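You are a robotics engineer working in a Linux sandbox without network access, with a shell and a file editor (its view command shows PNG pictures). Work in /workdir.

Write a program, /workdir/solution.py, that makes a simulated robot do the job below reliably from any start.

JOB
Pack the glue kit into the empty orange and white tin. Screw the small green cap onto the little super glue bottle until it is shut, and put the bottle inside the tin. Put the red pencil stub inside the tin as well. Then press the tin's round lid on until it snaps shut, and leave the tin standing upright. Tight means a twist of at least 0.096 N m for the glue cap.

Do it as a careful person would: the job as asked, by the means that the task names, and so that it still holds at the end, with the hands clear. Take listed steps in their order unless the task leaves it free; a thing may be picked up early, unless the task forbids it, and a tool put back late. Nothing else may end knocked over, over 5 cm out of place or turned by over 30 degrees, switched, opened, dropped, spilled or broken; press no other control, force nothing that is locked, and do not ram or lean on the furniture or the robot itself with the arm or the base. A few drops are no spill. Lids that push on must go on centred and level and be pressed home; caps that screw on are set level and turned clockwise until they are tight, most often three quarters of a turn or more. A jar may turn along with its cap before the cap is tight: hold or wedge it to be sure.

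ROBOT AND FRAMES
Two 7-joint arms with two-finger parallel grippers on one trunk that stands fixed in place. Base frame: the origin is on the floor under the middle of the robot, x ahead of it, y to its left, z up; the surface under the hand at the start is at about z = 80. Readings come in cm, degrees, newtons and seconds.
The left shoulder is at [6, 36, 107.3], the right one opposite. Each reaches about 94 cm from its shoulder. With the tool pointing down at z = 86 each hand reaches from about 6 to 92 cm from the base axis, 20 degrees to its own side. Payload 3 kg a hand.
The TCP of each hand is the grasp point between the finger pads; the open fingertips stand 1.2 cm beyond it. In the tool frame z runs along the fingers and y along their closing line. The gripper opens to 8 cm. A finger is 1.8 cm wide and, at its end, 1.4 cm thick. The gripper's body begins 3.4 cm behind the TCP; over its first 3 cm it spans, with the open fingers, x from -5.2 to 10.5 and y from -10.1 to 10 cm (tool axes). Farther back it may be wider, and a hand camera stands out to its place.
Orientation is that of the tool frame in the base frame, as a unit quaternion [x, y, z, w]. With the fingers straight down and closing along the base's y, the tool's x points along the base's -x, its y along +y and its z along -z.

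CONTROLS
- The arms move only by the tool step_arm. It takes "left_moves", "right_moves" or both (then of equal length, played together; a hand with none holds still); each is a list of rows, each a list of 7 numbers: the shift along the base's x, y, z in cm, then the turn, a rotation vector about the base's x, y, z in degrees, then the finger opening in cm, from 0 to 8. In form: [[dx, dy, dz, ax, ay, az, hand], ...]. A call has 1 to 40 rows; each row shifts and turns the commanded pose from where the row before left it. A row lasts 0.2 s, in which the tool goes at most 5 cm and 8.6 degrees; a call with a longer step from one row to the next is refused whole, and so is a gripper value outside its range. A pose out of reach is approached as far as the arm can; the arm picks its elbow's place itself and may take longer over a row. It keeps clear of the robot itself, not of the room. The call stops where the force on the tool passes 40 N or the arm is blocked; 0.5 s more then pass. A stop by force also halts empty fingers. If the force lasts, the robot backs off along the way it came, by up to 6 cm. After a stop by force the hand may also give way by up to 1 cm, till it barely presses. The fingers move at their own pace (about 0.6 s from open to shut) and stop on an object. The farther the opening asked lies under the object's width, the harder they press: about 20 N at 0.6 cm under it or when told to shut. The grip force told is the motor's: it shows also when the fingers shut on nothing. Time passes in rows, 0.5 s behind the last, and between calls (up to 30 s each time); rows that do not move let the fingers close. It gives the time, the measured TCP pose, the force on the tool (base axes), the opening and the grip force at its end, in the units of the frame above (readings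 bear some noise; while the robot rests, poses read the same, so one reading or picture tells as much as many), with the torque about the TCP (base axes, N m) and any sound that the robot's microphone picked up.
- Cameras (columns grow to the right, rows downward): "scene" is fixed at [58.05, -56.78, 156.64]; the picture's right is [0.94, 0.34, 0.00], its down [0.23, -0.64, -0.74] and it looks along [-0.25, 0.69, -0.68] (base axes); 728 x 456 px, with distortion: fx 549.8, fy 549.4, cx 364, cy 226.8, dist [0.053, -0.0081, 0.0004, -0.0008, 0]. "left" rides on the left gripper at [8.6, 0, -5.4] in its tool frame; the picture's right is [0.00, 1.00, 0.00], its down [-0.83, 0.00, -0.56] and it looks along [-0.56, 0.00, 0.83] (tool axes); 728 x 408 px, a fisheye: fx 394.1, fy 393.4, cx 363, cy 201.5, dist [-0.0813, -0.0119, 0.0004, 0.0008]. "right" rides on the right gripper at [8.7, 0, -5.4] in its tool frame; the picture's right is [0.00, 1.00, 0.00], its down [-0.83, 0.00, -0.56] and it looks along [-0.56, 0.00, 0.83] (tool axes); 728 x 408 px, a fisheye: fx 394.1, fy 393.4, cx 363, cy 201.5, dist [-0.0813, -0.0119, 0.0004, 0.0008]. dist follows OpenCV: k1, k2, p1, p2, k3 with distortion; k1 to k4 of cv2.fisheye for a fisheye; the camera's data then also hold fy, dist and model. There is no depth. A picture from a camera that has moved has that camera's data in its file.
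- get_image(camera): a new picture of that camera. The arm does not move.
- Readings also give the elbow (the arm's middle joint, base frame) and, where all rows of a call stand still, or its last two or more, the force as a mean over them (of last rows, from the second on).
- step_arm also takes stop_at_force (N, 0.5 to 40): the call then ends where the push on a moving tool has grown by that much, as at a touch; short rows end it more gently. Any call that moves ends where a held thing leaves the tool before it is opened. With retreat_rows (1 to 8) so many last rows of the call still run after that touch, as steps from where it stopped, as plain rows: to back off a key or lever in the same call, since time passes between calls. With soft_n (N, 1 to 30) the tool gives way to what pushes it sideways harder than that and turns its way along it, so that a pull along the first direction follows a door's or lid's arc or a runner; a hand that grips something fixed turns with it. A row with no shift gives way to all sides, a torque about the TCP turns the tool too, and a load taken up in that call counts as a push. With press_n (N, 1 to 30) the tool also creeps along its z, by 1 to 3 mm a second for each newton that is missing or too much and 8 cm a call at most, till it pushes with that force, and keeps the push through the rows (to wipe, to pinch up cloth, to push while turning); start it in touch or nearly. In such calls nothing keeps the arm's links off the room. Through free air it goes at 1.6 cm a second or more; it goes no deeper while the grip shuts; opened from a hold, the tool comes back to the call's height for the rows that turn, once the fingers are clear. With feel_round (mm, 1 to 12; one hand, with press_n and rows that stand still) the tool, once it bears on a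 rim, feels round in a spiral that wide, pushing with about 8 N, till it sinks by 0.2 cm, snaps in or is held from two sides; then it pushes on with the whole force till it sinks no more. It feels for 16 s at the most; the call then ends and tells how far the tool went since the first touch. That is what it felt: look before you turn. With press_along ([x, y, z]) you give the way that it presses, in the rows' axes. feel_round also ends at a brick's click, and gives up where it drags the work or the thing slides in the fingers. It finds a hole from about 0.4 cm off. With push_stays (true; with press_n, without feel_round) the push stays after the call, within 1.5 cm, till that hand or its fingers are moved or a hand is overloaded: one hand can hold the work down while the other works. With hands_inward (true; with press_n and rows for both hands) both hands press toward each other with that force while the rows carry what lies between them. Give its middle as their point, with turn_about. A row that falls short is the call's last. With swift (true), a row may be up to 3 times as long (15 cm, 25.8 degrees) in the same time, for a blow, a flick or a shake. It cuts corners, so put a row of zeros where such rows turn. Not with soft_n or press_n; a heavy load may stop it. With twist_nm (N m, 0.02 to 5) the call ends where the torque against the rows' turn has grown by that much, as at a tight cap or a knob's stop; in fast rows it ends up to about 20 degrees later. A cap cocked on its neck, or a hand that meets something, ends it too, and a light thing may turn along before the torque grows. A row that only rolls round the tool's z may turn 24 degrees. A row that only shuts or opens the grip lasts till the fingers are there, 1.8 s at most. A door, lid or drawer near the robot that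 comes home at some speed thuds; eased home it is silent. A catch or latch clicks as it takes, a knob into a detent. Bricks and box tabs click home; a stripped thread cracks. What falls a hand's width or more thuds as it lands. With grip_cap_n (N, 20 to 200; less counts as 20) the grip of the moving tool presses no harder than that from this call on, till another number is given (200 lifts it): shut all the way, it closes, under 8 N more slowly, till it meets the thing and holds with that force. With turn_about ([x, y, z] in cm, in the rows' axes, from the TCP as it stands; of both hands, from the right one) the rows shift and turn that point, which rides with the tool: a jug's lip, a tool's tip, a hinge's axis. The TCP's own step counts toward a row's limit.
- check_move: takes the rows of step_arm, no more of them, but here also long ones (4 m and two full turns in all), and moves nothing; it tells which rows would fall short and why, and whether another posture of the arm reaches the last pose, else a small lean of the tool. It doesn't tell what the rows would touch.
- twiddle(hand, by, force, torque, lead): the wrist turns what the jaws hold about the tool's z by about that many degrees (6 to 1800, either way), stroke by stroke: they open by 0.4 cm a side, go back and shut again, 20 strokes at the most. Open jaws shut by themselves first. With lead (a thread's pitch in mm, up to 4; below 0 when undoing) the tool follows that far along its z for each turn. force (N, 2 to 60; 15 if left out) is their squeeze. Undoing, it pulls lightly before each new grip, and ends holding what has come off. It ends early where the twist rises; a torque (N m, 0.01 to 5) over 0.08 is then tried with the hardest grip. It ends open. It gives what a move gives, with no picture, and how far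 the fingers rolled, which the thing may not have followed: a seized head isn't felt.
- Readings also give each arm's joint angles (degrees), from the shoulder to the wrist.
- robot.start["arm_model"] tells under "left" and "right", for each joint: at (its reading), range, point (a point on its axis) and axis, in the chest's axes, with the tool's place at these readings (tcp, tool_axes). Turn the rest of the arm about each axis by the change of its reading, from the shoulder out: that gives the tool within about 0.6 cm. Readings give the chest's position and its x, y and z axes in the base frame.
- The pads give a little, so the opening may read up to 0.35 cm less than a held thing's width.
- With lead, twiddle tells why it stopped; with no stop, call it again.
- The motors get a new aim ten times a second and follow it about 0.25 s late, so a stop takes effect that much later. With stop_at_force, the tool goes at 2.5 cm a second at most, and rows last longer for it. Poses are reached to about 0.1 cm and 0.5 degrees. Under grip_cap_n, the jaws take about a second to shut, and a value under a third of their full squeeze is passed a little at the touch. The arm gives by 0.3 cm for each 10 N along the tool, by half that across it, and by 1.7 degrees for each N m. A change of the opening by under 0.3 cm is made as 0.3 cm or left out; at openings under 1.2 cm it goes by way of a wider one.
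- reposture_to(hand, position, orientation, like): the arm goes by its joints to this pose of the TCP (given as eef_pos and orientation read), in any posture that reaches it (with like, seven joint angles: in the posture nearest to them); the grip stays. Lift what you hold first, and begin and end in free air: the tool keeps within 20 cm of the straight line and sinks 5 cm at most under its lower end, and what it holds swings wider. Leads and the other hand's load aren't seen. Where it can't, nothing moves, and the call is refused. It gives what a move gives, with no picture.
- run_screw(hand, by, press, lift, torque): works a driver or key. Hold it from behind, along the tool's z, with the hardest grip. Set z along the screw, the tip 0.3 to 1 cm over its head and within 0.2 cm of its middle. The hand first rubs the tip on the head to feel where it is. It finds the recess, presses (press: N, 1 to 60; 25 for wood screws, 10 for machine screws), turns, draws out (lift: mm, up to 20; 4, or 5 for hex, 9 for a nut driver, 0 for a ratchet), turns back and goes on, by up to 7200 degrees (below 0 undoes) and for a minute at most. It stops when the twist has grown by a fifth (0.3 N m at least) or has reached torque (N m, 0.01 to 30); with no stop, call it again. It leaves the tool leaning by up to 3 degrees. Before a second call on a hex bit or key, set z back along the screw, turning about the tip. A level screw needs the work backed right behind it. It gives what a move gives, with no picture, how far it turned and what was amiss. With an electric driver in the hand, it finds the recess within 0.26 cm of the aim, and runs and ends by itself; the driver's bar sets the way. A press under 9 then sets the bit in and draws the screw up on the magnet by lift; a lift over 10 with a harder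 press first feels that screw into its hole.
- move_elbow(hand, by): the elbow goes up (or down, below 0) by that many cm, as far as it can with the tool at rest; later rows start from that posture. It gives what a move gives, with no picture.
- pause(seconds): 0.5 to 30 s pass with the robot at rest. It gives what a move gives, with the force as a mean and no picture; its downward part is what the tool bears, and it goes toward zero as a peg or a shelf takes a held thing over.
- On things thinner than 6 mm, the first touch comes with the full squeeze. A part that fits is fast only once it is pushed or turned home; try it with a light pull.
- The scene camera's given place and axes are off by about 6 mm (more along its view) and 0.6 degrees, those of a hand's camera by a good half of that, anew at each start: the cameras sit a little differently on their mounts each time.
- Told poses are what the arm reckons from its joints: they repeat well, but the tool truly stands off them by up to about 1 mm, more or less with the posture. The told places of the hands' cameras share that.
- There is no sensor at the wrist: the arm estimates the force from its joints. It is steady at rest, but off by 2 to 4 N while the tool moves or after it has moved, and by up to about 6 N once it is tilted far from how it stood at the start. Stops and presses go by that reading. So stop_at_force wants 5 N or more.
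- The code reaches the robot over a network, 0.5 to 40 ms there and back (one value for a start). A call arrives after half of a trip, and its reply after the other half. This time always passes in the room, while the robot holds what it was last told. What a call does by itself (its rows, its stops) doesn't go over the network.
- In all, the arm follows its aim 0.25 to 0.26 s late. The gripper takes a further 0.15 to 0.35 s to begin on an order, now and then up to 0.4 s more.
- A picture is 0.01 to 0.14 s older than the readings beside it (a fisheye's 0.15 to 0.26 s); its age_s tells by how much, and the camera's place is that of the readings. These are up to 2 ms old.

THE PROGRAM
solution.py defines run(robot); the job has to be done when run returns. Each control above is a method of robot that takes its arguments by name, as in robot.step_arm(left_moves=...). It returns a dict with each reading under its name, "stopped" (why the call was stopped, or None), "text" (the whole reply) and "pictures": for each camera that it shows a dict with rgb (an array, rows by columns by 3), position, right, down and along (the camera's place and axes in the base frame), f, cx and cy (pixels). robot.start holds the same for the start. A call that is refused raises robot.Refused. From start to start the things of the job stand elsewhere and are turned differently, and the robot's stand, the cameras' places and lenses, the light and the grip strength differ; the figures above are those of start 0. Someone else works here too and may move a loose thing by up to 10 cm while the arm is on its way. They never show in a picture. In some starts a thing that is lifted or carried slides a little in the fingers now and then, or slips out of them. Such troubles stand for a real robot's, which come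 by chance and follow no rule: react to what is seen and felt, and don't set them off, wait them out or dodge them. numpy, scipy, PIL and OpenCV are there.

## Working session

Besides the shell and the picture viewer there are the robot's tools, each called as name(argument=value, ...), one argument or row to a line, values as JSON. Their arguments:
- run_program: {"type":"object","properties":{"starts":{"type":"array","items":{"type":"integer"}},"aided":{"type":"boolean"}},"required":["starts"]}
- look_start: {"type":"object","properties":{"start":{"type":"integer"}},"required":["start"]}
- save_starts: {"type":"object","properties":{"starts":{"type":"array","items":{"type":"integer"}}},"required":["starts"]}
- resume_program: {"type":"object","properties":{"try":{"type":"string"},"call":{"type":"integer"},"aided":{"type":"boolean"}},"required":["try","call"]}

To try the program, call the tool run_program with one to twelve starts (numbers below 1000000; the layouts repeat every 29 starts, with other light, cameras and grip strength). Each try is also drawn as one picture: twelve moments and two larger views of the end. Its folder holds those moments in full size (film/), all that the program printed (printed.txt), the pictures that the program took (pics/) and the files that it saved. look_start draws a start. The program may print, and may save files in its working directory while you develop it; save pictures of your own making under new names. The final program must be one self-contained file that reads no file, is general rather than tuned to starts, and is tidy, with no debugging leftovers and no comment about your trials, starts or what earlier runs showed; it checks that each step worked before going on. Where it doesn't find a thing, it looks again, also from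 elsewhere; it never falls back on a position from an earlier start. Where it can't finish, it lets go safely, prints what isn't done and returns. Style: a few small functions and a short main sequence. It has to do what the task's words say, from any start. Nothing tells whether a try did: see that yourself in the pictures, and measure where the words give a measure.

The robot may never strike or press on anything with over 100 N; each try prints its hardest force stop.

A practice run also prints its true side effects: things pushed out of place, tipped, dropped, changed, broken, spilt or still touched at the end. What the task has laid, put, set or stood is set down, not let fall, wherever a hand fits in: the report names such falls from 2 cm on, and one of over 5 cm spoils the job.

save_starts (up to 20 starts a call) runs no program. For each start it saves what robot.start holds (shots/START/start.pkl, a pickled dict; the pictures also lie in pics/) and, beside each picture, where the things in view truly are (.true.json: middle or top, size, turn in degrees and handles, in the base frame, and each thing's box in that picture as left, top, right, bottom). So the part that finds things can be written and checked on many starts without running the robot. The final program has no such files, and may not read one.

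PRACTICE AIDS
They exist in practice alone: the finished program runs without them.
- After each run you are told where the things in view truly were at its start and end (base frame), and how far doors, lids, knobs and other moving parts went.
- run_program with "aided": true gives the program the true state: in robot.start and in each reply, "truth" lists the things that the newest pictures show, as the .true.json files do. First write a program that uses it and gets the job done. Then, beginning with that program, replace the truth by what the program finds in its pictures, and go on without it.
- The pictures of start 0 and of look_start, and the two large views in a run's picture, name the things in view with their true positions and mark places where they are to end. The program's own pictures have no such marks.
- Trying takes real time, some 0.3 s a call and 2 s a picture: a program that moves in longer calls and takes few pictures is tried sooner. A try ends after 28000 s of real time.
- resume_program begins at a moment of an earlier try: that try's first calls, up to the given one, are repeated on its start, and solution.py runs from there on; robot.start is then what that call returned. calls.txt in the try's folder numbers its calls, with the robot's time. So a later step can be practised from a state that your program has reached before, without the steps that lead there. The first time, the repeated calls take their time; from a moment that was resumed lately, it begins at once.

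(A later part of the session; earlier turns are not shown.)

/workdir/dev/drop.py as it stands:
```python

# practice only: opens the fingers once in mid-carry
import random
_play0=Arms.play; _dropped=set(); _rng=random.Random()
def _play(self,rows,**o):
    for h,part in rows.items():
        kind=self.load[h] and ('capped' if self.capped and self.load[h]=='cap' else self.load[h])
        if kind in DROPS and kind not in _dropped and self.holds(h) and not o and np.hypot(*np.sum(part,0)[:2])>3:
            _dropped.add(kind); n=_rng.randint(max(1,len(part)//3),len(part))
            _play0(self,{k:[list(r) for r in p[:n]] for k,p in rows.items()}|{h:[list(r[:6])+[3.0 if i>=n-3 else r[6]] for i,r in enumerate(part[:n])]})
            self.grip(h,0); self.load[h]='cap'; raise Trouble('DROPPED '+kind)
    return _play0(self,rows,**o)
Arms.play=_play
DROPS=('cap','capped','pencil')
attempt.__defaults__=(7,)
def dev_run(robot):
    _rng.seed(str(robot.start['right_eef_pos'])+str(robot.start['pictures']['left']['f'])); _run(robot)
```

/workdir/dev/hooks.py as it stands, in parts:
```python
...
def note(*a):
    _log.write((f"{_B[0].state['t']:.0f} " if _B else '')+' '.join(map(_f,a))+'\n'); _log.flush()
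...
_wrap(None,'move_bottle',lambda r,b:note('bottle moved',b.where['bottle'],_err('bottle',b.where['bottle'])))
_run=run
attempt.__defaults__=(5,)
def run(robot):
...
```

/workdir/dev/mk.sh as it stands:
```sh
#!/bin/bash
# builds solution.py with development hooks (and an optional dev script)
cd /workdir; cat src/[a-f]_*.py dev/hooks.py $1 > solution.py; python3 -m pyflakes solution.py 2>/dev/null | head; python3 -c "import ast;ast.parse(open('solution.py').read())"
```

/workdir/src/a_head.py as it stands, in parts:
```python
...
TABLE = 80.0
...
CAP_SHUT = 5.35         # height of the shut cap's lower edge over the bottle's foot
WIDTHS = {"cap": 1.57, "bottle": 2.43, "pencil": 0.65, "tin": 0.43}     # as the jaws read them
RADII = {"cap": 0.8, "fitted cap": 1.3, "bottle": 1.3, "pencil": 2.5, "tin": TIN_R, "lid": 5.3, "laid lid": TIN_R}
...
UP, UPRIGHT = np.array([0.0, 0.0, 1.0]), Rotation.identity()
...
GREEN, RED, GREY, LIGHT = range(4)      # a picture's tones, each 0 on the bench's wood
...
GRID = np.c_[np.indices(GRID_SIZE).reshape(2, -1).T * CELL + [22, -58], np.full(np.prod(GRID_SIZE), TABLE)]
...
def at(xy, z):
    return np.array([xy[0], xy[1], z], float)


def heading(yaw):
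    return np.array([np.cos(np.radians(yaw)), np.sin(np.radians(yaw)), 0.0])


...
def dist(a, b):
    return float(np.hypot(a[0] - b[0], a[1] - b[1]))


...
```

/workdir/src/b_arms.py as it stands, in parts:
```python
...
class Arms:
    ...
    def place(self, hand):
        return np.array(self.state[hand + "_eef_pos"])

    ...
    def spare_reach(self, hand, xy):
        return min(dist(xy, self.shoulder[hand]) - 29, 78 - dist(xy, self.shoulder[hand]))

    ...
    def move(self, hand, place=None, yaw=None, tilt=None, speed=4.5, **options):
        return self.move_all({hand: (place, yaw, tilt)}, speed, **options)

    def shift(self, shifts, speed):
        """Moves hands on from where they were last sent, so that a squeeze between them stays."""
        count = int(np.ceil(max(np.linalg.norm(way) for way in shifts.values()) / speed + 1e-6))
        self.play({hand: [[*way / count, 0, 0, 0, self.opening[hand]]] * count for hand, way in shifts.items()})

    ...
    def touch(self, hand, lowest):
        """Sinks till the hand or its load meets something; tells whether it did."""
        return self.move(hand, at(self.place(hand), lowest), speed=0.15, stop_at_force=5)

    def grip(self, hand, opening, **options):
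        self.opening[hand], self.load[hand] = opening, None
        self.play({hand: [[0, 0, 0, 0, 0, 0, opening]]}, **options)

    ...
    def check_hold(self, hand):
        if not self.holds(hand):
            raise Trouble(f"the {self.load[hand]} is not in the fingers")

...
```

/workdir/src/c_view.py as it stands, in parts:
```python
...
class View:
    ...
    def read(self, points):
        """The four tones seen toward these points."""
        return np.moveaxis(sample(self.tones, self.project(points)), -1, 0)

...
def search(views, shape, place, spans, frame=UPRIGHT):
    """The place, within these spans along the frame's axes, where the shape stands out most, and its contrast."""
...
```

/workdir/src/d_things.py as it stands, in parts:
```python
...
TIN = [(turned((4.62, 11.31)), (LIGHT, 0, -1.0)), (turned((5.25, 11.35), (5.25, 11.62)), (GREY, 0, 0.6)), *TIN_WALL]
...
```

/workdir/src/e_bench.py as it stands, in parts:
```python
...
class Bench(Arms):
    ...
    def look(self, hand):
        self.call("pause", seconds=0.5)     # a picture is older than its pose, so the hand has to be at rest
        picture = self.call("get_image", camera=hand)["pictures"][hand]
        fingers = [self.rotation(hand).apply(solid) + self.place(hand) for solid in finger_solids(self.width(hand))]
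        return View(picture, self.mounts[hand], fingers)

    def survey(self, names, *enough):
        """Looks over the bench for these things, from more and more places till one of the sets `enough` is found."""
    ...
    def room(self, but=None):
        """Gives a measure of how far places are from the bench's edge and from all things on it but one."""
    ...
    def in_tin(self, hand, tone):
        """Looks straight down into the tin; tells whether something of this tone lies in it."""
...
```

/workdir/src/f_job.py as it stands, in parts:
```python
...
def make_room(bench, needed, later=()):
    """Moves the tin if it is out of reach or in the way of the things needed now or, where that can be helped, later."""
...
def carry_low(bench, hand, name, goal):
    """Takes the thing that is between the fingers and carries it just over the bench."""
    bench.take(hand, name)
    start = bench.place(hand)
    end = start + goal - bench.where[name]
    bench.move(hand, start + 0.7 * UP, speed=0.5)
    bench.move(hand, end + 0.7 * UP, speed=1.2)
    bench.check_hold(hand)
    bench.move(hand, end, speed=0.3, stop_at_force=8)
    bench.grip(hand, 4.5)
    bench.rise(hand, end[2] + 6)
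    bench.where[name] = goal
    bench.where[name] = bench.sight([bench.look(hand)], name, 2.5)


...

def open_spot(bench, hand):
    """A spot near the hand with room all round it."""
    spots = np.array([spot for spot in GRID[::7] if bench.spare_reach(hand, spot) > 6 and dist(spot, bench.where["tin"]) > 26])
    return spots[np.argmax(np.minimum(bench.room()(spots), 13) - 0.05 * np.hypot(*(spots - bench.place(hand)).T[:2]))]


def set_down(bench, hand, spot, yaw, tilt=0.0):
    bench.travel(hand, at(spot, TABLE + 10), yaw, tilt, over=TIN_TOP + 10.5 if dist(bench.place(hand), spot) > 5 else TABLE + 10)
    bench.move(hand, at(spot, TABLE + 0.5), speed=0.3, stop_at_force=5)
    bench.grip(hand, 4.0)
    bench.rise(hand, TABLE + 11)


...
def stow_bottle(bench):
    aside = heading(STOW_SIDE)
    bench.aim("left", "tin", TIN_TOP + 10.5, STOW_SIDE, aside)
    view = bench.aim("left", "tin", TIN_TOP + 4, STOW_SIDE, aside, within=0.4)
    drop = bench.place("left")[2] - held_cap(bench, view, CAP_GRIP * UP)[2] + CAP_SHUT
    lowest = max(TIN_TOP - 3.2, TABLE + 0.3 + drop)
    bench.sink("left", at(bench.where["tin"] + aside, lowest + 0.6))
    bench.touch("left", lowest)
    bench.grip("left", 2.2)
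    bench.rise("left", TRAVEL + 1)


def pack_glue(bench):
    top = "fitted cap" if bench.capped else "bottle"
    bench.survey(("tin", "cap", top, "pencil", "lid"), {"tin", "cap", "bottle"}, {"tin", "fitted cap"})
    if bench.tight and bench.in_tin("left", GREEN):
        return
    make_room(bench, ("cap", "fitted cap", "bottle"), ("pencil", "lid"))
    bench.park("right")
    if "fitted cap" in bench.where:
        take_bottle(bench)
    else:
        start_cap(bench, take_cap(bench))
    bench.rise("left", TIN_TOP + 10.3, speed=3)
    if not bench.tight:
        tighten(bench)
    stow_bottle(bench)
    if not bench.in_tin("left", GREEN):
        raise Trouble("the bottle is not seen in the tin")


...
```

```bash
cd /workdir && python3 - <<'E'
def rep(s,a,b,n=1):
    assert s.count(a)>=1,a
    return s.replace(a,b)
def between(s,a,b): return s[s.index(a):s.index(b)]
s=open('src/a_head.py').read()
s=rep(s,'"tin": 0.43}','"tin": 0.38}')
open('src/a_head.py','w').write(s)
s=open('src/f_job.py').read()
s=rep(s,between(s,'    top = "fitted cap" if bench.capped','''    make_room(bench, ("cap", "fitted cap", "bottle")'''),'''    bench.survey(("tin", "cap", "fitted cap", "bottle", "pencil", "lid"), {"tin", "cap", "bottle"}, {"tin", "fitted cap"})
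    if bench.tight and bench.in_tin("left", GREEN):
        return
    bench.capped |= "fitted cap" in bench.where
    if bench.capped:
        bench.where.pop("bottle", None)
''')
s=rep(s,between(s,'def open_spot','def set_down'),'''def open_spot(bench, hand):
    """A spot near the hand with room all round it, if it can be far from the tin and where the left hand reaches."""
    def lack(spot):
        return (min(dist(spot, bench.where["tin"]) - 26, 0) + min(bench.spare_reach("left", spot) - 6, 0)
                - 0.05 * dist(spot, bench.place(hand)))

    spots = np.array([spot for spot in GRID[::7] if bench.spare_reach(hand, spot) > 6])
    return spots[np.argmax(np.minimum(bench.room()(spots), 13) + [lack(spot) for spot in spots])]


''')
s=rep(s,'''    bench.move(hand, at(spot, TABLE + 0.5), speed=0.3, stop_at_force=5)
''','''    bench.move(hand, at(spot, TABLE + 0.5), speed=0.3, stop_at_force=5)
    bench.shift({hand: 0.1 * UP}, 1.0)
''')
s=rep(s,'''    bench.touch("left", lowest)
    bench.grip("left", 2.2)''','''    bench.touch("left", lowest)
    probe(bench, "left")
    bench.grip("left", 2.2)''')
s=rep(s,'''    bench.check_hold(hand)
    bench.grip(hand, 1.6)''','''    probe(bench, hand)
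    bench.check_hold(hand)
    bench.grip(hand, 1.6)''')
open('src/f_job.py','w').write(s)
h=open('dev/hooks.py').read()
h=rep(h,"_run=run\n","def probe(b,h):\n    v=b.look(h); q,c=search([v],TIN,b.where['tin'],(1,1,0)); note('probe',float(c),q-b.where['tin'],[float(search([v],TIN,b.where['tin']+6*heading(a),(1,1,0))[1]) for a in (0,90,180,270)])\n_run=run\n")
open('dev/hooks.py','w').write(h)
E
cat > dev/lg.sh <<'E'
#!/bin/bash
# condensed logs
cd /workdir; for d in runs/$1_start*; do echo "== $d"; grep -v -E "^[0-9]+ +(held|lined|hanging|take |calib)" $d/log.txt | sed -e 's/, \[0.0, 0.0, 1.0\]\] | //' -e 's/stopped: the twist.*//' | cut -c1-${2:-170}; done
E
chmod +x dev/lg.sh; dev/mk.sh dev/drop.py
```

```text
(no output)
```

run_program(
  starts=[59,60,61,63],
  aided=true,
)

```text
start 59: the program ran to its end; ended at 680 s after 447 calls; force stops 0; side effects: super glue/cap was dropped, not set down; picture: runs/033_start59/film.png
truly, at the start (base frame, cm): super glue bottle middle [40.5, 17.0, 83.9], turned 144.0 degrees; wood varnish tin middle [56.8, 13.0, 85.8], turned 94.0 degrees; pencil stub middle [32.0, -6.7, 80.4], turned 90.0 degrees; glue cap middle [52.0, 25.0, 81.4], turned -90.0 degrees; sanding block middle [62.5, -12.0, 81.5], turned -82.0 degrees; lid middle [48.0, -23.0, 80.2], turned -90.0 degrees; pine spacer block middle [76.5, 40.0, 80.9], turned -10.0 degrees; torn glue card middle [65.6, -29.7, 80.0], turned -15.0 degrees; bar clamp screw handle middle [76.4, -2.9, 81.3], turned to 0.0 degrees (shut -432.0, open 4032.0); clamping batten middle [84.5, 40.0, 80.9], turned -84.0 degrees; bar clamp pad middle [80.6, -13.6, 81.3], slid to 0.0 (shut -0.3, open 2.8)
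truly, at the end (base frame, cm): super glue bottle middle [60.0, 32.6, 83.9], turned -27.0 degrees; wood varnish tin middle [56.8, 6.6, 85.8], turned 93.0 degrees; pencil stub middle [32.0, -6.7, 80.4], turned 90.0 degrees; glue cap middle [60.0, 32.6, 86.7], turned 129.0 degrees; maple test piece middle [64.0, -58.5, 80.9], turned -86.0 degrees; lid middle [48.0, -23.0, 80.2], turned -90.0 degrees
truly, parts that move: bar clamp screw handle turns from -432 (shut) to 4032 (open) degrees: 0 at the start, 0 to 0 on the way, 0 at the end; bar clamp pad slides from -3 (shut) to 28 (open) mm: 0 at the start, 0 to 0 on the way, 0 at the end; bar clamp clutch lever turns from 0 (shut) to 14 (open) degrees: -0 at the start, -0 to -0 on the way, -0 at the end; bar clamp jaw slides from 30 (shut) to 325 (open) mm: 122.5 at the start, 122.5 to 122.5 on the way, 122.5 at the end; caliper slider slides from 0 (shut) to 150 (open) mm: 0 at the start, 0 to 0 on the way, 0 at the end; caliper zero button slides from 0 (shut) to 1 (open) mm: -0 at the start, -0 to -0 on the way, -0 at the end; caliper power button slides from 0 (shut) to 1 (open) mm: -0 at the start, -0 to -0 on the way, -0 at the end
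Stopped because the bottle is not seen on the bench. Not done: the glue is not capped and in the tin; the pencil is not in the tin; the tin is not shut

start 60: the program ran to its end; ended at 655 s after 463 calls; force stops 0; side effects: super glue/cap was dropped, not set down; picture: runs/033_start60/film.png
truly, at the start (base frame, cm): super glue bottle middle [69.6, 33.4, 83.9], turned -116.0 degrees; wood varnish tin middle [54.0, 8.1, 85.8], turned 0.0 degrees; pencil stub middle [43.4, -1.0, 80.4], turned 167.0 degrees; sanding block middle [67.5, -17.0, 81.5], turned -82.0 degrees; lid middle [53.0, -28.0, 80.2], turned -90.0 degrees; bar clamp screw handle middle [81.4, -7.9, 81.3], turned to 0.0 degrees (shut -432.0, open 4032.0); glue cap middle [57.0, 20.0, 81.4], turned -90.0 degrees; bar clamp pad middle [85.6, -18.6, 81.3], slid to 0.0 (shut -0.3, open 2.8); torn glue card middle [70.6, -34.7, 80.0], turned -15.0 degrees; bar clamp clutch lever middle [88.1, -12.9, 81.3], turned to -0.0 degrees (shut 0.0, open 14.0); bar clamp jaw middle [89.6, -14.1, 81.3], slid to 12.25 (shut 3.0, open 32.5); card shim middle [83.5, -32.5, 80.0], turned -78.0 degrees; bar clamp middle [86.9, -10.8, 81.3], turned -69.0 degrees
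truly, at the end (base frame, cm): super glue bottle middle [50.0, 23.2, 83.9], turned -132.0 degrees; wood varnish tin middle [63.0, -0.3, 85.8], turned 2.0 degrees; pencil stub middle [43.4, -1.0, 80.4], turned 167.0 degrees; glue cap middle [50.0, 23.2, 86.7], turned -19.0 degrees; lid middle [53.0, -28.0, 80.2], turned -90.0 degrees
truly, parts that move: bar clamp screw handle turns from -432 (shut) to 4032 (open) degrees: 0 at the start, 0 to 0 on the way, 0 at the end; bar clamp pad slides from -3 (shut) to 28 (open) mm: 0 at the start, 0 to 0 on the way, 0 at the end; bar clamp clutch lever turns from 0 (shut) to 14 (open) degrees: -0 at the start, -0 to -0 on the way, -0 at the end; bar clamp jaw slides from 30 (shut) to 325 (open) mm: 122.5 at the start, 122.5 to 122.5 on the way, 122.5 at the end; caliper slider slides from 0 (shut) to 150 (open) mm: 0 at the start, 0 to 0 on the way, 0 at the end; caliper power button slides from 0 (shut) to 1 (open) mm: -0 at the start, -0 to -0 on the way, -0 at the end; caliper zero button slides from 0 (shut) to 1 (open) mm: -0 at the start, -0 to -0 on the way, -0 at the end
Stopped because the bottle is not seen on the bench. Not done: the glue is not capped and in the tin; the pencil is not in the tin; the tin is not shut

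start 61: the program ran to its end; ended at 734 s after 489 calls; force stops 0; side effects: super glue/cap was dropped, not set down; picture: runs/033_start61/film.png
truly, at the start (base frame, cm): super glue bottle middle [47.6, 16.4, 83.9], turned -133.0 degrees; wood varnish tin middle [74.8, 17.0, 85.8], turned 0.0 degrees; pencil stub middle [51.8, -37.2, 80.4], turned -43.0 degrees; glue cap middle [57.0, 20.0, 81.4], turned -90.0 degrees; sanding block middle [67.5, -17.0, 81.5], turned -82.0 degrees; lid middle [53.0, -28.0, 80.2], turned -90.0 degrees
truly, at the end (base frame, cm): super glue bottle middle [64.9, 26.5, 83.9], turned 124.0 degrees; wood varnish tin middle [70.1, 0.9, 85.8], turned 4.0 degrees; pencil stub middle [51.8, -37.2, 80.4], turned -43.0 degrees; lid middle [53.0, -28.0, 80.2], turned -90.0 degrees; glue cap middle [64.9, 26.5, 86.7], turned 4.0 degrees
truly, parts that move: bar clamp screw handle turns from -432 (shut) to 4032 (open) degrees: 0 at the start, 0 to 0 on the way, 0 at the end; bar clamp pad slides from -3 (shut) to 28 (open) mm: 0 at the start, 0 to 0 on the way, 0 at the end; bar clamp clutch lever turns from 0 (shut) to 14 (open) degrees: -0 at the start, -0 to -0 on the way, -0 at the end; bar clamp jaw slides from 30 (shut) to 325 (open) mm: 122.5 at the start, 122.5 to 122.5 on the way, 122.5 at the end; caliper slider slides from 0 (shut) to 150 (open) mm: 0 at the start, 0 to 0 on the way, 0 at the end; caliper power button slides from 0 (shut) to 1 (open) mm: -0 at the start, -0 to -0 on the way, -0 at the end; caliper zero button slides from 0 (shut) to 1 (open) mm: -0 at the start, -0 to -0 on the way, -0 at the end
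Stopped because the bottle is not seen on the bench. Not done: the glue is not capped and in the tin; the pencil is not in the tin; the tin is not shut

start 63: the program ran to its end; ended at 606 s after 458 calls; force stops 0; side effects: none; picture: runs/033_start63/film.png
truly, at the start (base frame, cm): super glue bottle middle [44.2, 16.6, 83.9], turned 38.0 degrees; wood varnish tin middle [59.4, 1.4, 85.8], turned -100.0 degrees; pencil stub middle [39.5, -24.6, 80.4], turned 180.0 degrees; glue cap middle [52.0, 25.0, 81.4], turned -90.0 degrees; sanding block middle [62.5, -12.0, 81.5], turned -82.0 degrees; lid middle [48.0, -23.0, 80.2], turned -90.0 degrees; torn glue card middle [65.6, -29.7, 80.0], turned -15.0 degrees; bar clamp screw handle middle [76.4, -2.9, 81.3], turned to 0.0 degrees (shut -432.0, open 4032.0); bar clamp pad middle [80.6, -13.6, 81.3], slid to 0.0 (shut -0.3, open 2.8)
truly, at the end (base frame, cm): super glue bottle middle [62.5, 28.1, 83.9], turned 144.0 degrees; wood varnish tin middle [64.0, 2.1, 85.8], turned -100.0 degrees; pencil stub middle [39.5, -24.6, 80.4], turned 180.0 degrees; glue cap middle [62.5, 28.1, 86.7], turned -78.0 degrees; maple test piece middle [64.0, -58.5, 80.9], turned -86.0 degrees; lid middle [48.0, -23.0, 80.2], turned -90.0 degrees
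truly, parts that move: bar clamp screw handle turns from -432 (shut) to 4032 (open) degrees: 0 at the start, 0 to 0 on the way, 0 at the end; bar clamp pad slides from -3 (shut) to 28 (open) mm: 0 at the start, 0 to 0 on the way, 0 at the end; bar clamp clutch lever turns from 0 (shut) to 14 (open) degrees: -0 at the start, -0 to -0 on the way, -0 at the end; bar clamp jaw slides from 30 (shut) to 325 (open) mm: 122.5 at the start, 122.5 to 122.5 on the way, 122.5 at the end; caliper slider slides from 0 (shut) to 150 (open) mm: 0 at the start, 0 to 0 on the way, 0 at the end; caliper power button slides from 0 (shut) to 1 (open) mm: -0 at the start, -0 to -0 on the way, -0 at the end; caliper zero button slides from 0 (shut) to 1 (open) mm: -0 at the start, -0 to -0 on the way, -0 at the end
Stopped because the bottle is not seen on the bench. Not done: the glue is not capped and in the tin; the pencil is not in the tin; the tin is not shut
```

```bash
cd /workdir; dev/lg.sh 033
```

```text
== runs/033_start59
9 survey 4 call 10 lid [48, -24] 0.6
42 survey 11 call 31 tin [57, 12] 0.6; cap [52, 25] 0.2; bottle [40, 17] 0.2; pencil [32, -8] 0.9; lid [48, -23] 0.2
94 TROUBLE DROPPED cap
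94    at pack_glue>start_cap>aim>travel>move>move_all>_play [40.47, 16.83, 97.01] 0.00 [40.03, -48.02, 113.95] 8.00 heard: thud, thud 17 call 71
113 survey 21 call 84 tin [57, 12] 0.6; cap [68, 22] 0.2; bottle [40, 17] 0.2; pencil [32, -7] 0.5; lid [48, -23] 0.2
142 tin moved [56.8, 6.8, 80.0] [56.8, 6.63, 80.0] err [0.0, 0.03, 0.0]
156 standing 0.52753323 lying 0.8980732 [68.16, 22.22, 80.8] 20
168 lying 0.7145841 [68.09, 22.29, 80.8] 200
198 lying 0.8997803 [56.94, 33.57, 80.8] 270
217 TROUBLE the cap had fallen over
217    at pack_glue>take_cap>check_standing [56.92, 32.97, 90.99] 3.98 [40.04, -48.03, 114.01] 8.00  29 call 139
234 survey 33 call 151 tin [56, 6] 0.4; cap [57, 33] 0.1; bottle [40, 17] 0.2; pencil [32, -7] 0.5; lid [48, -23] 0.2
253 standing 0.91456896 lying 0.4565773 [57.04, 32.5, 80.8] 10
305   touch left True [40.53, 16.96, 87.86]
319 TROUBLE DROPPED capped
319    at pack_glue>tighten>move_all>_play [43.31, 18.75, 101.91] 0.00 [43.06, -12.81, 108.68] 6.98 heard: thud 43 call 221
348 survey 49 call 239 tin [57, 6] 0.2; cap [46, 24] 0.4; bottle [76, -25] 56.2; pencil [32, -7] 0.5; lid [48, -23] 0.2
367 standing 0.37599587 lying 0.64985067 [45.97, 24.36, 81.3] 60
378 lying 0.5486974 [46.01, 24.43, 81.3] 60
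414 lying 0.28531113 [48.32, 39.2, 81.3] 270
431 TROUBLE the cap had fallen over
431    at pack_glue>take_cap>check_standing [48.35, 38.6, 90.9] 3.98 [39.92, -47.93, 113.97] 8.00  54 call 276
449 survey 58 call 288 tin [56, 6] 0.4; fitted cap [48, 38] 0.1; bottle [48, 38] 0.5; pencil [32, -7] 0.5; lid [48, -23] 0.2
521 tight True fingers rolled: 2.0 | strokes: 2 | 
545 TROUBLE the bottle is not seen on the bench
545    at pack_glue>stow_bottle>__missing__ [57.42, 5.84, 95.71] 1.56 [40.07, -48.03, 114.03] 6.98  66 call 345
570 survey 70 call 364 tin [57, 6] 0.2; fitted cap [62, 33] 0.1; bottle [62, 32] 1.1; pencil [32, -8] 0.9; lid [48, -23] 0.2
579 in_tin 0 False
605 TROUBLE the bottle is not seen on the bench
605    at pack_glue>stow_bottle>__missing__ [57.39, 5.89, 95.69] 1.56 [40.0, -47.97, 113.99] 8.00  75 call 390
629 survey 79 call 409 tin [56, 6] 0.4; fitted cap [46, 30] 0.3; bottle [46, 30] 0.3; pencil [32, -7] 0.5; lid [48, -23] 0.2
639 in_tin 0 False
666 TROUBLE the bottle is not seen on the bench
666    at pack_glue>stow_bottle>__missing__ [57.41, 5.94, 95.69] 1.56 [39.97, -47.93, 113.99] 8.00  85 call 438
680 end
== runs/033_start60
9 survey 4 call 10 lid [53, -28] 0.4
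42 survey 11 call 31 tin [54, 8] 0.5; cap [57, 20] 0.4; bottle [69, 33] 0.7; pencil [44, -2] 1.2; lid [53, -28] 0.4
69 tin moved [58.0, 4.4, 80.0] [58.3, 4.58, 80.0] err [0.2, 0.18, 0.0]
115 TROUBLE DROPPED cap
115    at pack_glue>start_cap>aim>travel>move>move_all>_play [65.37, 28.74, 96.94] 0.00 [40.03, -48.01, 114.04] 8.00 heard: thud 20 call 89
133 survey 24 call 102 tin [58, 4] 0.6; cap [64, 28] 0.2; bottle [70, 33] 0.6; pencil [44, -1] 0.6; lid [53, -28] 0.4
151 standing 0.931117 lying 0.461578 [64.31, 27.29, 80.8] 0
205   touch left True [69.59, 33.39, 87.82]
217 TROUBLE DROPPED capped
217    at pack_glue>tighten>move_all>_play [64.6, 29.65, 101.8] 0.00 [46.71, -23.62, 110.58] 6.98 heard: thud 35 call 175
247 survey 41 call 193 tin [58, 4] 0.4; cap [61, 19] 0.2; bottle [62, 18] 4.1; pencil [45, -1] 1.4; lid [53, -28] 0.2
275 tin moved [62.8, -0.4, 80.0] [62.98, -0.53, 80.0] err [-0.02, -0.23, 0.0]
292 standing 0.36291096 lying 0.71835804 [61.33, 18.77, 81.3] 250
303 lying 0.43315995 [61.33, 18.77, 81.3] 250
328 lying 0.30810544 [50.48, 33.43, 81.3] 270
345 TROUBLE the cap had fallen over
345    at pack_glue>take_cap>check_standing [50.45, 32.85, 91.0] 3.98 [40.01, -47.99, 114.01] 4.52  49 call 250
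363 survey 53 call 262 tin [63, -1] 0.9; fitted cap [50, 32] 0.1; bottle [51, 32] 0.5; pencil [44, -1] 0.6; lid [53, -28] 0.4
437 tight True  [0.0, 0.0, 1.0]] | fingers rolled: 33.0 | strokes: 2 | 
460 TROUBLE the bottle is not seen on the bench
460    at pack_glue>stow_bottle>__missing__ [63.7, -1.01, 95.64] 1.56 [39.99, -48.07, 114.02] 6.94  61 call 319
487 survey 65 call 338 tin [63, 0] 0.2; fitted cap [65, 26] 0.0; bottle [65, 25] 1.2; pencil [44, -1] 0.6; lid [53, -28] 0.2
498 in_tin 0 False
523 TROUBLE the bottle is not seen on the bench
523    at pack_glue>stow_bottle>__missing__ [63.69, -1.06, 95.72] 1.56 [40.01, -47.94, 113.99] 7.96  70 call 364
548 survey 74 call 383 tin [63, -1] 0.9; fitted cap [50, 23] 0.1; bottle [50, 22] 0.8; pencil [44, -1] 0.6; lid [53, -28] 0.2
558 in_tin 0 False
583 TROUBLE the bottle is not seen on the bench
583    at pack_glue>stow_bottle>__missing__ [63.7, -1.07, 95.68] 1.56 [40.0, -48.05, 113.99] 7.96  79 call 409
607 survey 83 call 428 tin [63, -1] 0.9; fitted cap [65, 26] 0.1; bottle [65, 26] 0.9; pencil [44, -1] 0.3; lid [53, -28] 0.2
616 in_tin 0 False
642 TROUBLE the bottle is not seen on the bench
642    at pack_glue>stow_bottle>__missing__ [63.72, -1.07, 95.69] 1.56 [39.96, -47.96, 114.05] 7.96  88 call 454
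655 end
== runs/033_start61
9 survey 4 call 10 lid [53, -28] 0.2
52 survey 13 call 36 tin [74, 17] 0.4; cap [57, 20] 0.2; bottle [48, 16] 0.4; pencil [51, -36] 1.3; lid [53, -28] 0.4
81 tin moved [70.0, 12.8, 80.0] [70.15, 12.95, 80.0] err [0.05, 0.05, 0.0]
127 TROUBLE DROPPED cap
127    at pack_glue>start_cap>aim>travel>move>move_all>_play [51.99, 17.77, 96.99] 0.00 [40.08, -47.96, 113.96] 8.01 heard: thud 22 call 94
154 survey 28 call 112 tin [70, 13] 0.3; cap [53, 21] 0.1; bottle [48, 16] 0.4; pencil [51, -36] 1.3; lid [53, -28] 0.2
173 standing 0.93449265 lying 0.45976627 [52.99, 20.77, 80.8] 0
224   touch left True [47.66, 16.41, 88.03]
286 tight True  [0.0, 0.0, 1.0]] | fingers rolled: 17.0 | strokes: 2 | 
300 TROUBLE DROPPED capped
300    at pack_glue>stow_bottle>aim>travel>move>move_all>_play [62.72, 13.76, 102.12] 0.00 [40.01, -48.0, 114.05] 7.00 heard: thud 42 call 214
326 survey 48 call 231 tin [70, 13] 0.3; cap [64, 18] 0.1; bottle [58, 12] 6.0; pencil [51, -36] 1.3; lid [53, -28] 0.2
338 in_tin 0 False
359 tin moved [70.0, 0.8, 80.0] [70.13, 0.95, 80.0] err [0.03, 0.05, 0.0]
372 standing 0.47607473 lying 0.5324172 [63.63, 18.42, 81.3] 30
382 lying 0.40238556 [63.63, 18.42, 81.3] 30
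417 lying 0.28231975 [58.05, 32.37, 81.3] 90
417 TROUBLE the fallen cap points the wrong way
417    at pack_glue>take_cap>check_standing>stand_up [59.19, 32.0, 84.9] 4.00 [40.18, -47.94, 113.99] 7.98  57 call 280
444 survey 63 call 297 tin [70, 2] 0.7; cap [58, 32] 0.1; bottle [58, 30] 4.6; pencil [51, -36] 1.3; lid [53, -28] 0.2
457 in_tin 0 False
471 standing 0.34857404 lying 0.6039461 [58.0, 32.04, 81.3] 270
482 lying 0.33047533 [58.0, 32.18, 81.3] 270
507 lying 0.31874907 [49.36, 19.33, 81.3] 250
524 TROUBLE the cap had fallen over
524    at pack_glue>take_cap>check_standing [49.12, 18.73, 91.04] 3.95 [40.2, -48.01, 113.96] 7.98  69 call 337
551 survey 75 call 354 tin [70, 1] 0.1; fitted cap [49, 18] 0.2; bottle [49, 18] 0.6; pencil [51, -36] 1.3; lid [53, -28] 0.2
562 in_tin 0 False
587 TROUBLE the bottle is not seen on the bench
587    at pack_glue>stow_bottle>__missing__ [70.79, 0.13, 95.71] 1.57 [40.16, -47.8, 113.98] 7.98  80 call 380
619 survey 86 call 404 tin [70, 1] 0.3; fitted cap [65, 26] 0.1; bottle [64, 26] 1.0; pencil [51, -37] 0.7; lid [53, -28] 0.2
629 in_tin 0 False
654 TROUBLE the bottle is not seen on the bench
654    at pack_glue>stow_bottle>__missing__ [70.84, 0.18, 95.66] 1.57 [40.03, -47.94, 113.96] 7.98  91 call 430
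684 survey 97 call 454 tin [70, 2] 0.7; fitted cap [50, 18] 0.1; bottle [50, 17] 0.7; pencil [51, -36] 1.3; lid [53, -28] 0.2
696 in_tin 0 False
721 TROUBLE the bottle is not seen on the bench
721    at pack_glue>stow_bottle>__missing__ [70.82, 0.21, 95.67] 1.57 [40.15, -47.92, 113.9] 7.98  102 call 480
734 end
== runs/033_start63
10 survey 4 call 10 lid [48, -24] 0.7
44 survey 11 call 31 tin [59, 1] 0.6; cap [52, 24] 0.6; bottle [44, 16] 0.6; pencil [41, -24] 1.3; lid [48, -23] 0.2
91 TROUBLE DROPPED cap
91    at pack_glue>start_cap>aim>travel>move>move_all>_play [49.5, 21.98, 97.06] 0.00 [40.07, -48.03, 114.03] 8.01 heard: thud 17 call 71
109 survey 21 call 84 tin [59, 1] 0.3; cap [50, 22] 0.1; bottle [44, 16] 0.3; pencil [39, -24] 0.4; lid [48, -23] 0.2
127 standing 0.9315923 lying 0.47547618 [50.09, 22.16, 80.8] 0
194   touch left True [44.24, 16.49, 87.84]
257 tight True fingers rolled: 2.0 | strokes: 2 | 
269 TROUBLE DROPPED capped
269    at pack_glue>stow_bottle>aim>travel>move>move_all>_play [47.98, 12.91, 102.03] 0.00 [40.0, -47.99, 114.03] 6.96 heard: thud 35 call 204
286 survey 39 call 216 tin [59, 1] 0.6; fitted cap [48, 12] 0.3; bottle [48, 12] 0.4; pencil [39, -24] 0.4; lid [48, -23] 0.2
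298 in_tin 0 False
318 tin moved [64.0, 2.0, 80.0] [64.05, 1.99, 80.0] err [0.05, -0.11, 0.0]
344 TROUBLE the bottle is not seen on the bench
344    at pack_glue>stow_bottle>__missing__ [64.83, 1.16, 95.69] 1.56 [40.0, -48.04, 114.03] 7.95  48 call 263
369 survey 52 call 282 tin [64, 2] 0.6; fitted cap [62, 28] 0.1; bottle [62, 28] 0.1; pencil [39, -24] 0.4; lid [48, -23] 0.2
379 in_tin 0 False
406 TROUBLE the bottle is not seen on the bench
406    at pack_glue>stow_bottle>__missing__ [64.85, 1.2, 95.68] 1.56 [39.98, -47.95, 113.95] 7.95  57 call 308
431 survey 61 call 327 tin [64, 2] 0.3; fitted cap [47, 21] 0.4; bottle [47, 22] 0.4; pencil [40, -24] 0.2; lid [48, -23] 0.2
442 in_tin 0 False
470 TROUBLE the bottle is not seen on the bench
470    at pack_glue>stow_bottle>__missing__ [64.69, 1.23, 95.77] 1.56 [39.99, -47.99, 114.04] 7.95  67 call 356
496 survey 71 call 375 tin [64, 2] 0.4; fitted cap [62, 28] 0.1; bottle [62, 28] 0.1; pencil [40, -24] 0.2; lid [48, -23] 0.2
508 in_tin 0 False
533 TROUBLE the bottle is not seen on the bench
533    at pack_glue>stow_bottle>__missing__ [64.69, 1.22, 95.68] 1.56 [40.17, -48.01, 113.95] 7.95  76 call 401
558 survey 80 call 420 tin [63, 2] 0.8; fitted cap [47, 21] 0.4; bottle [47, 22] 0.4; pencil [39, -24] 0.4; lid [48, -23] 0.2
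567 in_tin 0 False
593 TROUBLE the bottle is not seen on the bench
593    at pack_glue>stow_bottle>__missing__ [64.72, 1.27, 95.73] 1.56 [40.03, -48.01, 114.01] 7.95  86 call 449
606 end
```

```bash
cd /workdir && ls && cat dev/mk.sh dev/hooks.py dev/drop.py dev/lg.sh && wc -l src/*
```

```text
dev
lay.py
log.txt
pics
runs
shots
solution.py
src
start0
#!/bin/bash
# builds solution.py with development hooks (and an optional dev script)
cd /workdir; cat src/[a-f]_*.py dev/hooks.py $1 > solution.py; python3 -m pyflakes solution.py 2>/dev/null | head; python3 -c "import ast;ast.parse(open('solution.py').read())"


# ---- development hooks
import pickle, sys, traceback, time
_log=open('log.txt','w'); _B=[]; SH=[]; TR={}
_N={'cap':'glue cap','bottle':'super glue bottle','tin':'wood varnish tin','lid':'lid','pencil':'pencil stub'}
def _f(x):
    if isinstance(x,(np.ndarray,list,tuple)):
        try: return str(np.round(np.array(x,float),2).tolist())
        except Exception: return str(x)
    return f'{x:.2f}' if isinstance(x,float) else str(x)[:170]
def note(*a):
    _log.write((f"{_B[0].state['t']:.0f} " if _B else '')+' '.join(map(_f,a))+'\n'); _log.flush()
    if str(a[0]).startswith('TROUBLE'):
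        b=_B[0]; note('   at',_stack(traceback.extract_tb(a[1].__traceback__)),b.place('left'),b.width('left'),b.place('right'),b.width('right'),b.sounds[-40:],len(SH),'call',_n[0]); b.sounds=''
        if 'reach' in str(a[1]): note('     joints',b.state['left_joint angles'],b.state['right_joint angles'],b.state['text'].split('chest axes')[1][55:].replace('\n',' | '))
def _stack(fr): return '>'.join(f.name for f in fr if f.name not in('run','attempt','_run','w','<module>','<listcomp>','<lambda>','<genexpr>','_look','_call'))[-70:]
def _truth(n):
    t=TR.get(_N[n.split()[-1]]); return t and np.array([*t['centre'][:2],t['foot_top_z'][0]])
_call0=Arms.call; _n=[0]
def _call(self,control,**k):
    if not _B: _B.append(self)
    r=_call0(self,control,**k); _n[0]+=1; self.seen=[t['name'] for t in r.get('truth',[])] if control=='get_image' else getattr(self,'seen',[])
    if control=='get_image': TR.update({t['name']:t for t in r.get('truth',[])})
    return r
Arms.call=_call
_look0=Bench.look
def _look(self,hand):
    v=_look0(self,hand); p={k:x for k,x in v.picture.items() if k!='rgb'}; st=[f.name for f in traceback.extract_stack()[:-1] if not f.name.startswith(('<','_')) and f.name!='w']
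    p.update(png=cv2.imencode('.png',v.picture['rgb'])[1],tag='/'.join(st[-2:]),truth={k:TR.get(x) for k,x in _N.items()},seen=[k for k,x in _N.items() if x in self.seen],cam=hand,tcp=self.place(hand),quat=self.state[hand+'_orientation'],width=self.width(hand),mount=self.mounts[hand].copy(),t=self.state['t'],call=_n[0])
    SH.append(p); return v
Bench.look=_look
def _wrap(owner,name,after):
    f=getattr(owner,name) if owner else globals()[name]
    def w(*a,**k):
        r=f(*a,**k); after(r,*a,**k); return r
    setattr(owner,name,w) if owner else globals().__setitem__(name,w)
def _err(n,p):
    t=_truth(n); return '' if t is None else 'err '+_f(p-t)
_wrap(Bench,'survey',lambda r,b,*a:note('survey',len(SH),'call',_n[0],'; '.join(f"{n} {np.round(p[:2]).astype(int).tolist()} {'' if _truth(n) is None else round(dist(p,_truth(n)),1)}" for n,p in b.where.items())))
_wrap(Bench,'calibrate',lambda r,b,h,n,v:note('calib',h,b.mounts[h],_err(n,b.where[n])))
_wrap(Bench,'in_tin',lambda r,b,h,t:note('in_tin',t,r))
_wrap(Arms,'take',lambda r,b,h,n,**k:note('take',h,n,b.width(h),b.state[h+'_grip_force'],'call',_n[0]) if not k else None)
_wrap(Arms,'touch',lambda r,b,h,z:note('  touch',h,r,b.place(h)))
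_wrap(None,'move_tin',lambda r,b,g:note('tin moved',g,b.where['tin'],_err('tin',b.where['tin'])))
_wrap(None,'held_cap',lambda r,b,v,e:note('  held',b.rotation('left').inv().apply(r-b.place('left')),'off',b.rotation('left').inv().apply(r-b.where['bottle'])[:2],_err('cap',r)))
_wrap(None,'hanging_bottle',lambda r,b,v:note('  hanging',b.rotation('left').inv().apply(r[0]-b.place('left')),((b.rotation('left')*FLIP).inv()*r[1]).as_rotvec(degrees=True)[:2],'' if 'super glue bottle' not in TR else 'err '+_f(r[0]+r[1].apply(3.9*UP)-TR['super glue bottle']['centre'])))
_wrap(None,'move_bottle',lambda r,b:note('bottle moved',b.where['bottle'],_err('bottle',b.where['bottle'])))
def probe(b,h):
    v=b.look(h); q,c=search([v],TIN,b.where['tin'],(1,1,0)); note('probe',float(c),q-b.where['tin'],[float(search([v],TIN,b.where['tin']+6*heading(a),(1,1,0))[1]) for a in (0,90,180,270)])
_run=run
attempt.__defaults__=(5,)
def run(robot):
    if 'arm_model' not in robot.start: robot.start['arm_model']={h:{'point':[[6,36*SIDE[h],0]]} for h in HANDS}
    try: globals().get('dev_run',_run)(robot); note('end')
    except Exception: note('ERROR'); _log.write(traceback.format_exc()[-600:]+_B[0].state['text']); _log.flush(); print('ERROR')
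    finally: pickle.dump(SH,open('shots.pkl','wb'))

# practice only: opens the fingers once in mid-carry
import random
_play0=Arms.play; _dropped=set(); _rng=random.Random()
def _play(self,rows,**o):
    for h,part in rows.items():
        kind=self.load[h] and ('capped' if self.capped and self.load[h]=='cap' else self.load[h])
        if kind in DROPS and kind not in _dropped and self.holds(h) and not o and np.hypot(*np.sum(part,0)[:2])>3:
            _dropped.add(kind); n=_rng.randint(max(1,len(part)//3),len(part))
            _play0(self,{k:[list(r) for r in p[:n]] for k,p in rows.items()}|{h:[list(r[:6])+[3.0 if i>=n-3 else r[6]] for i,r in enumerate(part[:n])]})
            self.grip(h,0); self.load[h]='cap'; raise Trouble('DROPPED '+kind)
    return _play0(self,rows,**o)
Arms.play=_play
DROPS=('cap','capped','pencil')
attempt.__defaults__=(7,)
def dev_run(robot):
    _rng.seed(str(robot.start['right_eef_pos'])+str(robot.start['pictures']['left']['f'])); _run(robot)
#!/bin/bash
# condensed logs
cd /workdir; for d in runs/$1_start*; do echo "== $d"; grep -v -E "^[0-9]+ +(held|lined|hanging|take |calib)" $d/log.txt | sed -e 's/, \[0.0, 0.0, 1.0\]\] | //' -e 's/stopped: the twist.*//' | cut -c1-${2:-170}; done
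   57 src/a_head.py
  154 src/b_arms.py
  141 src/c_view.py
  137 src/d_things.py
  129 src/e_bench.py
  568 src/f_job.py
 1186 total
```

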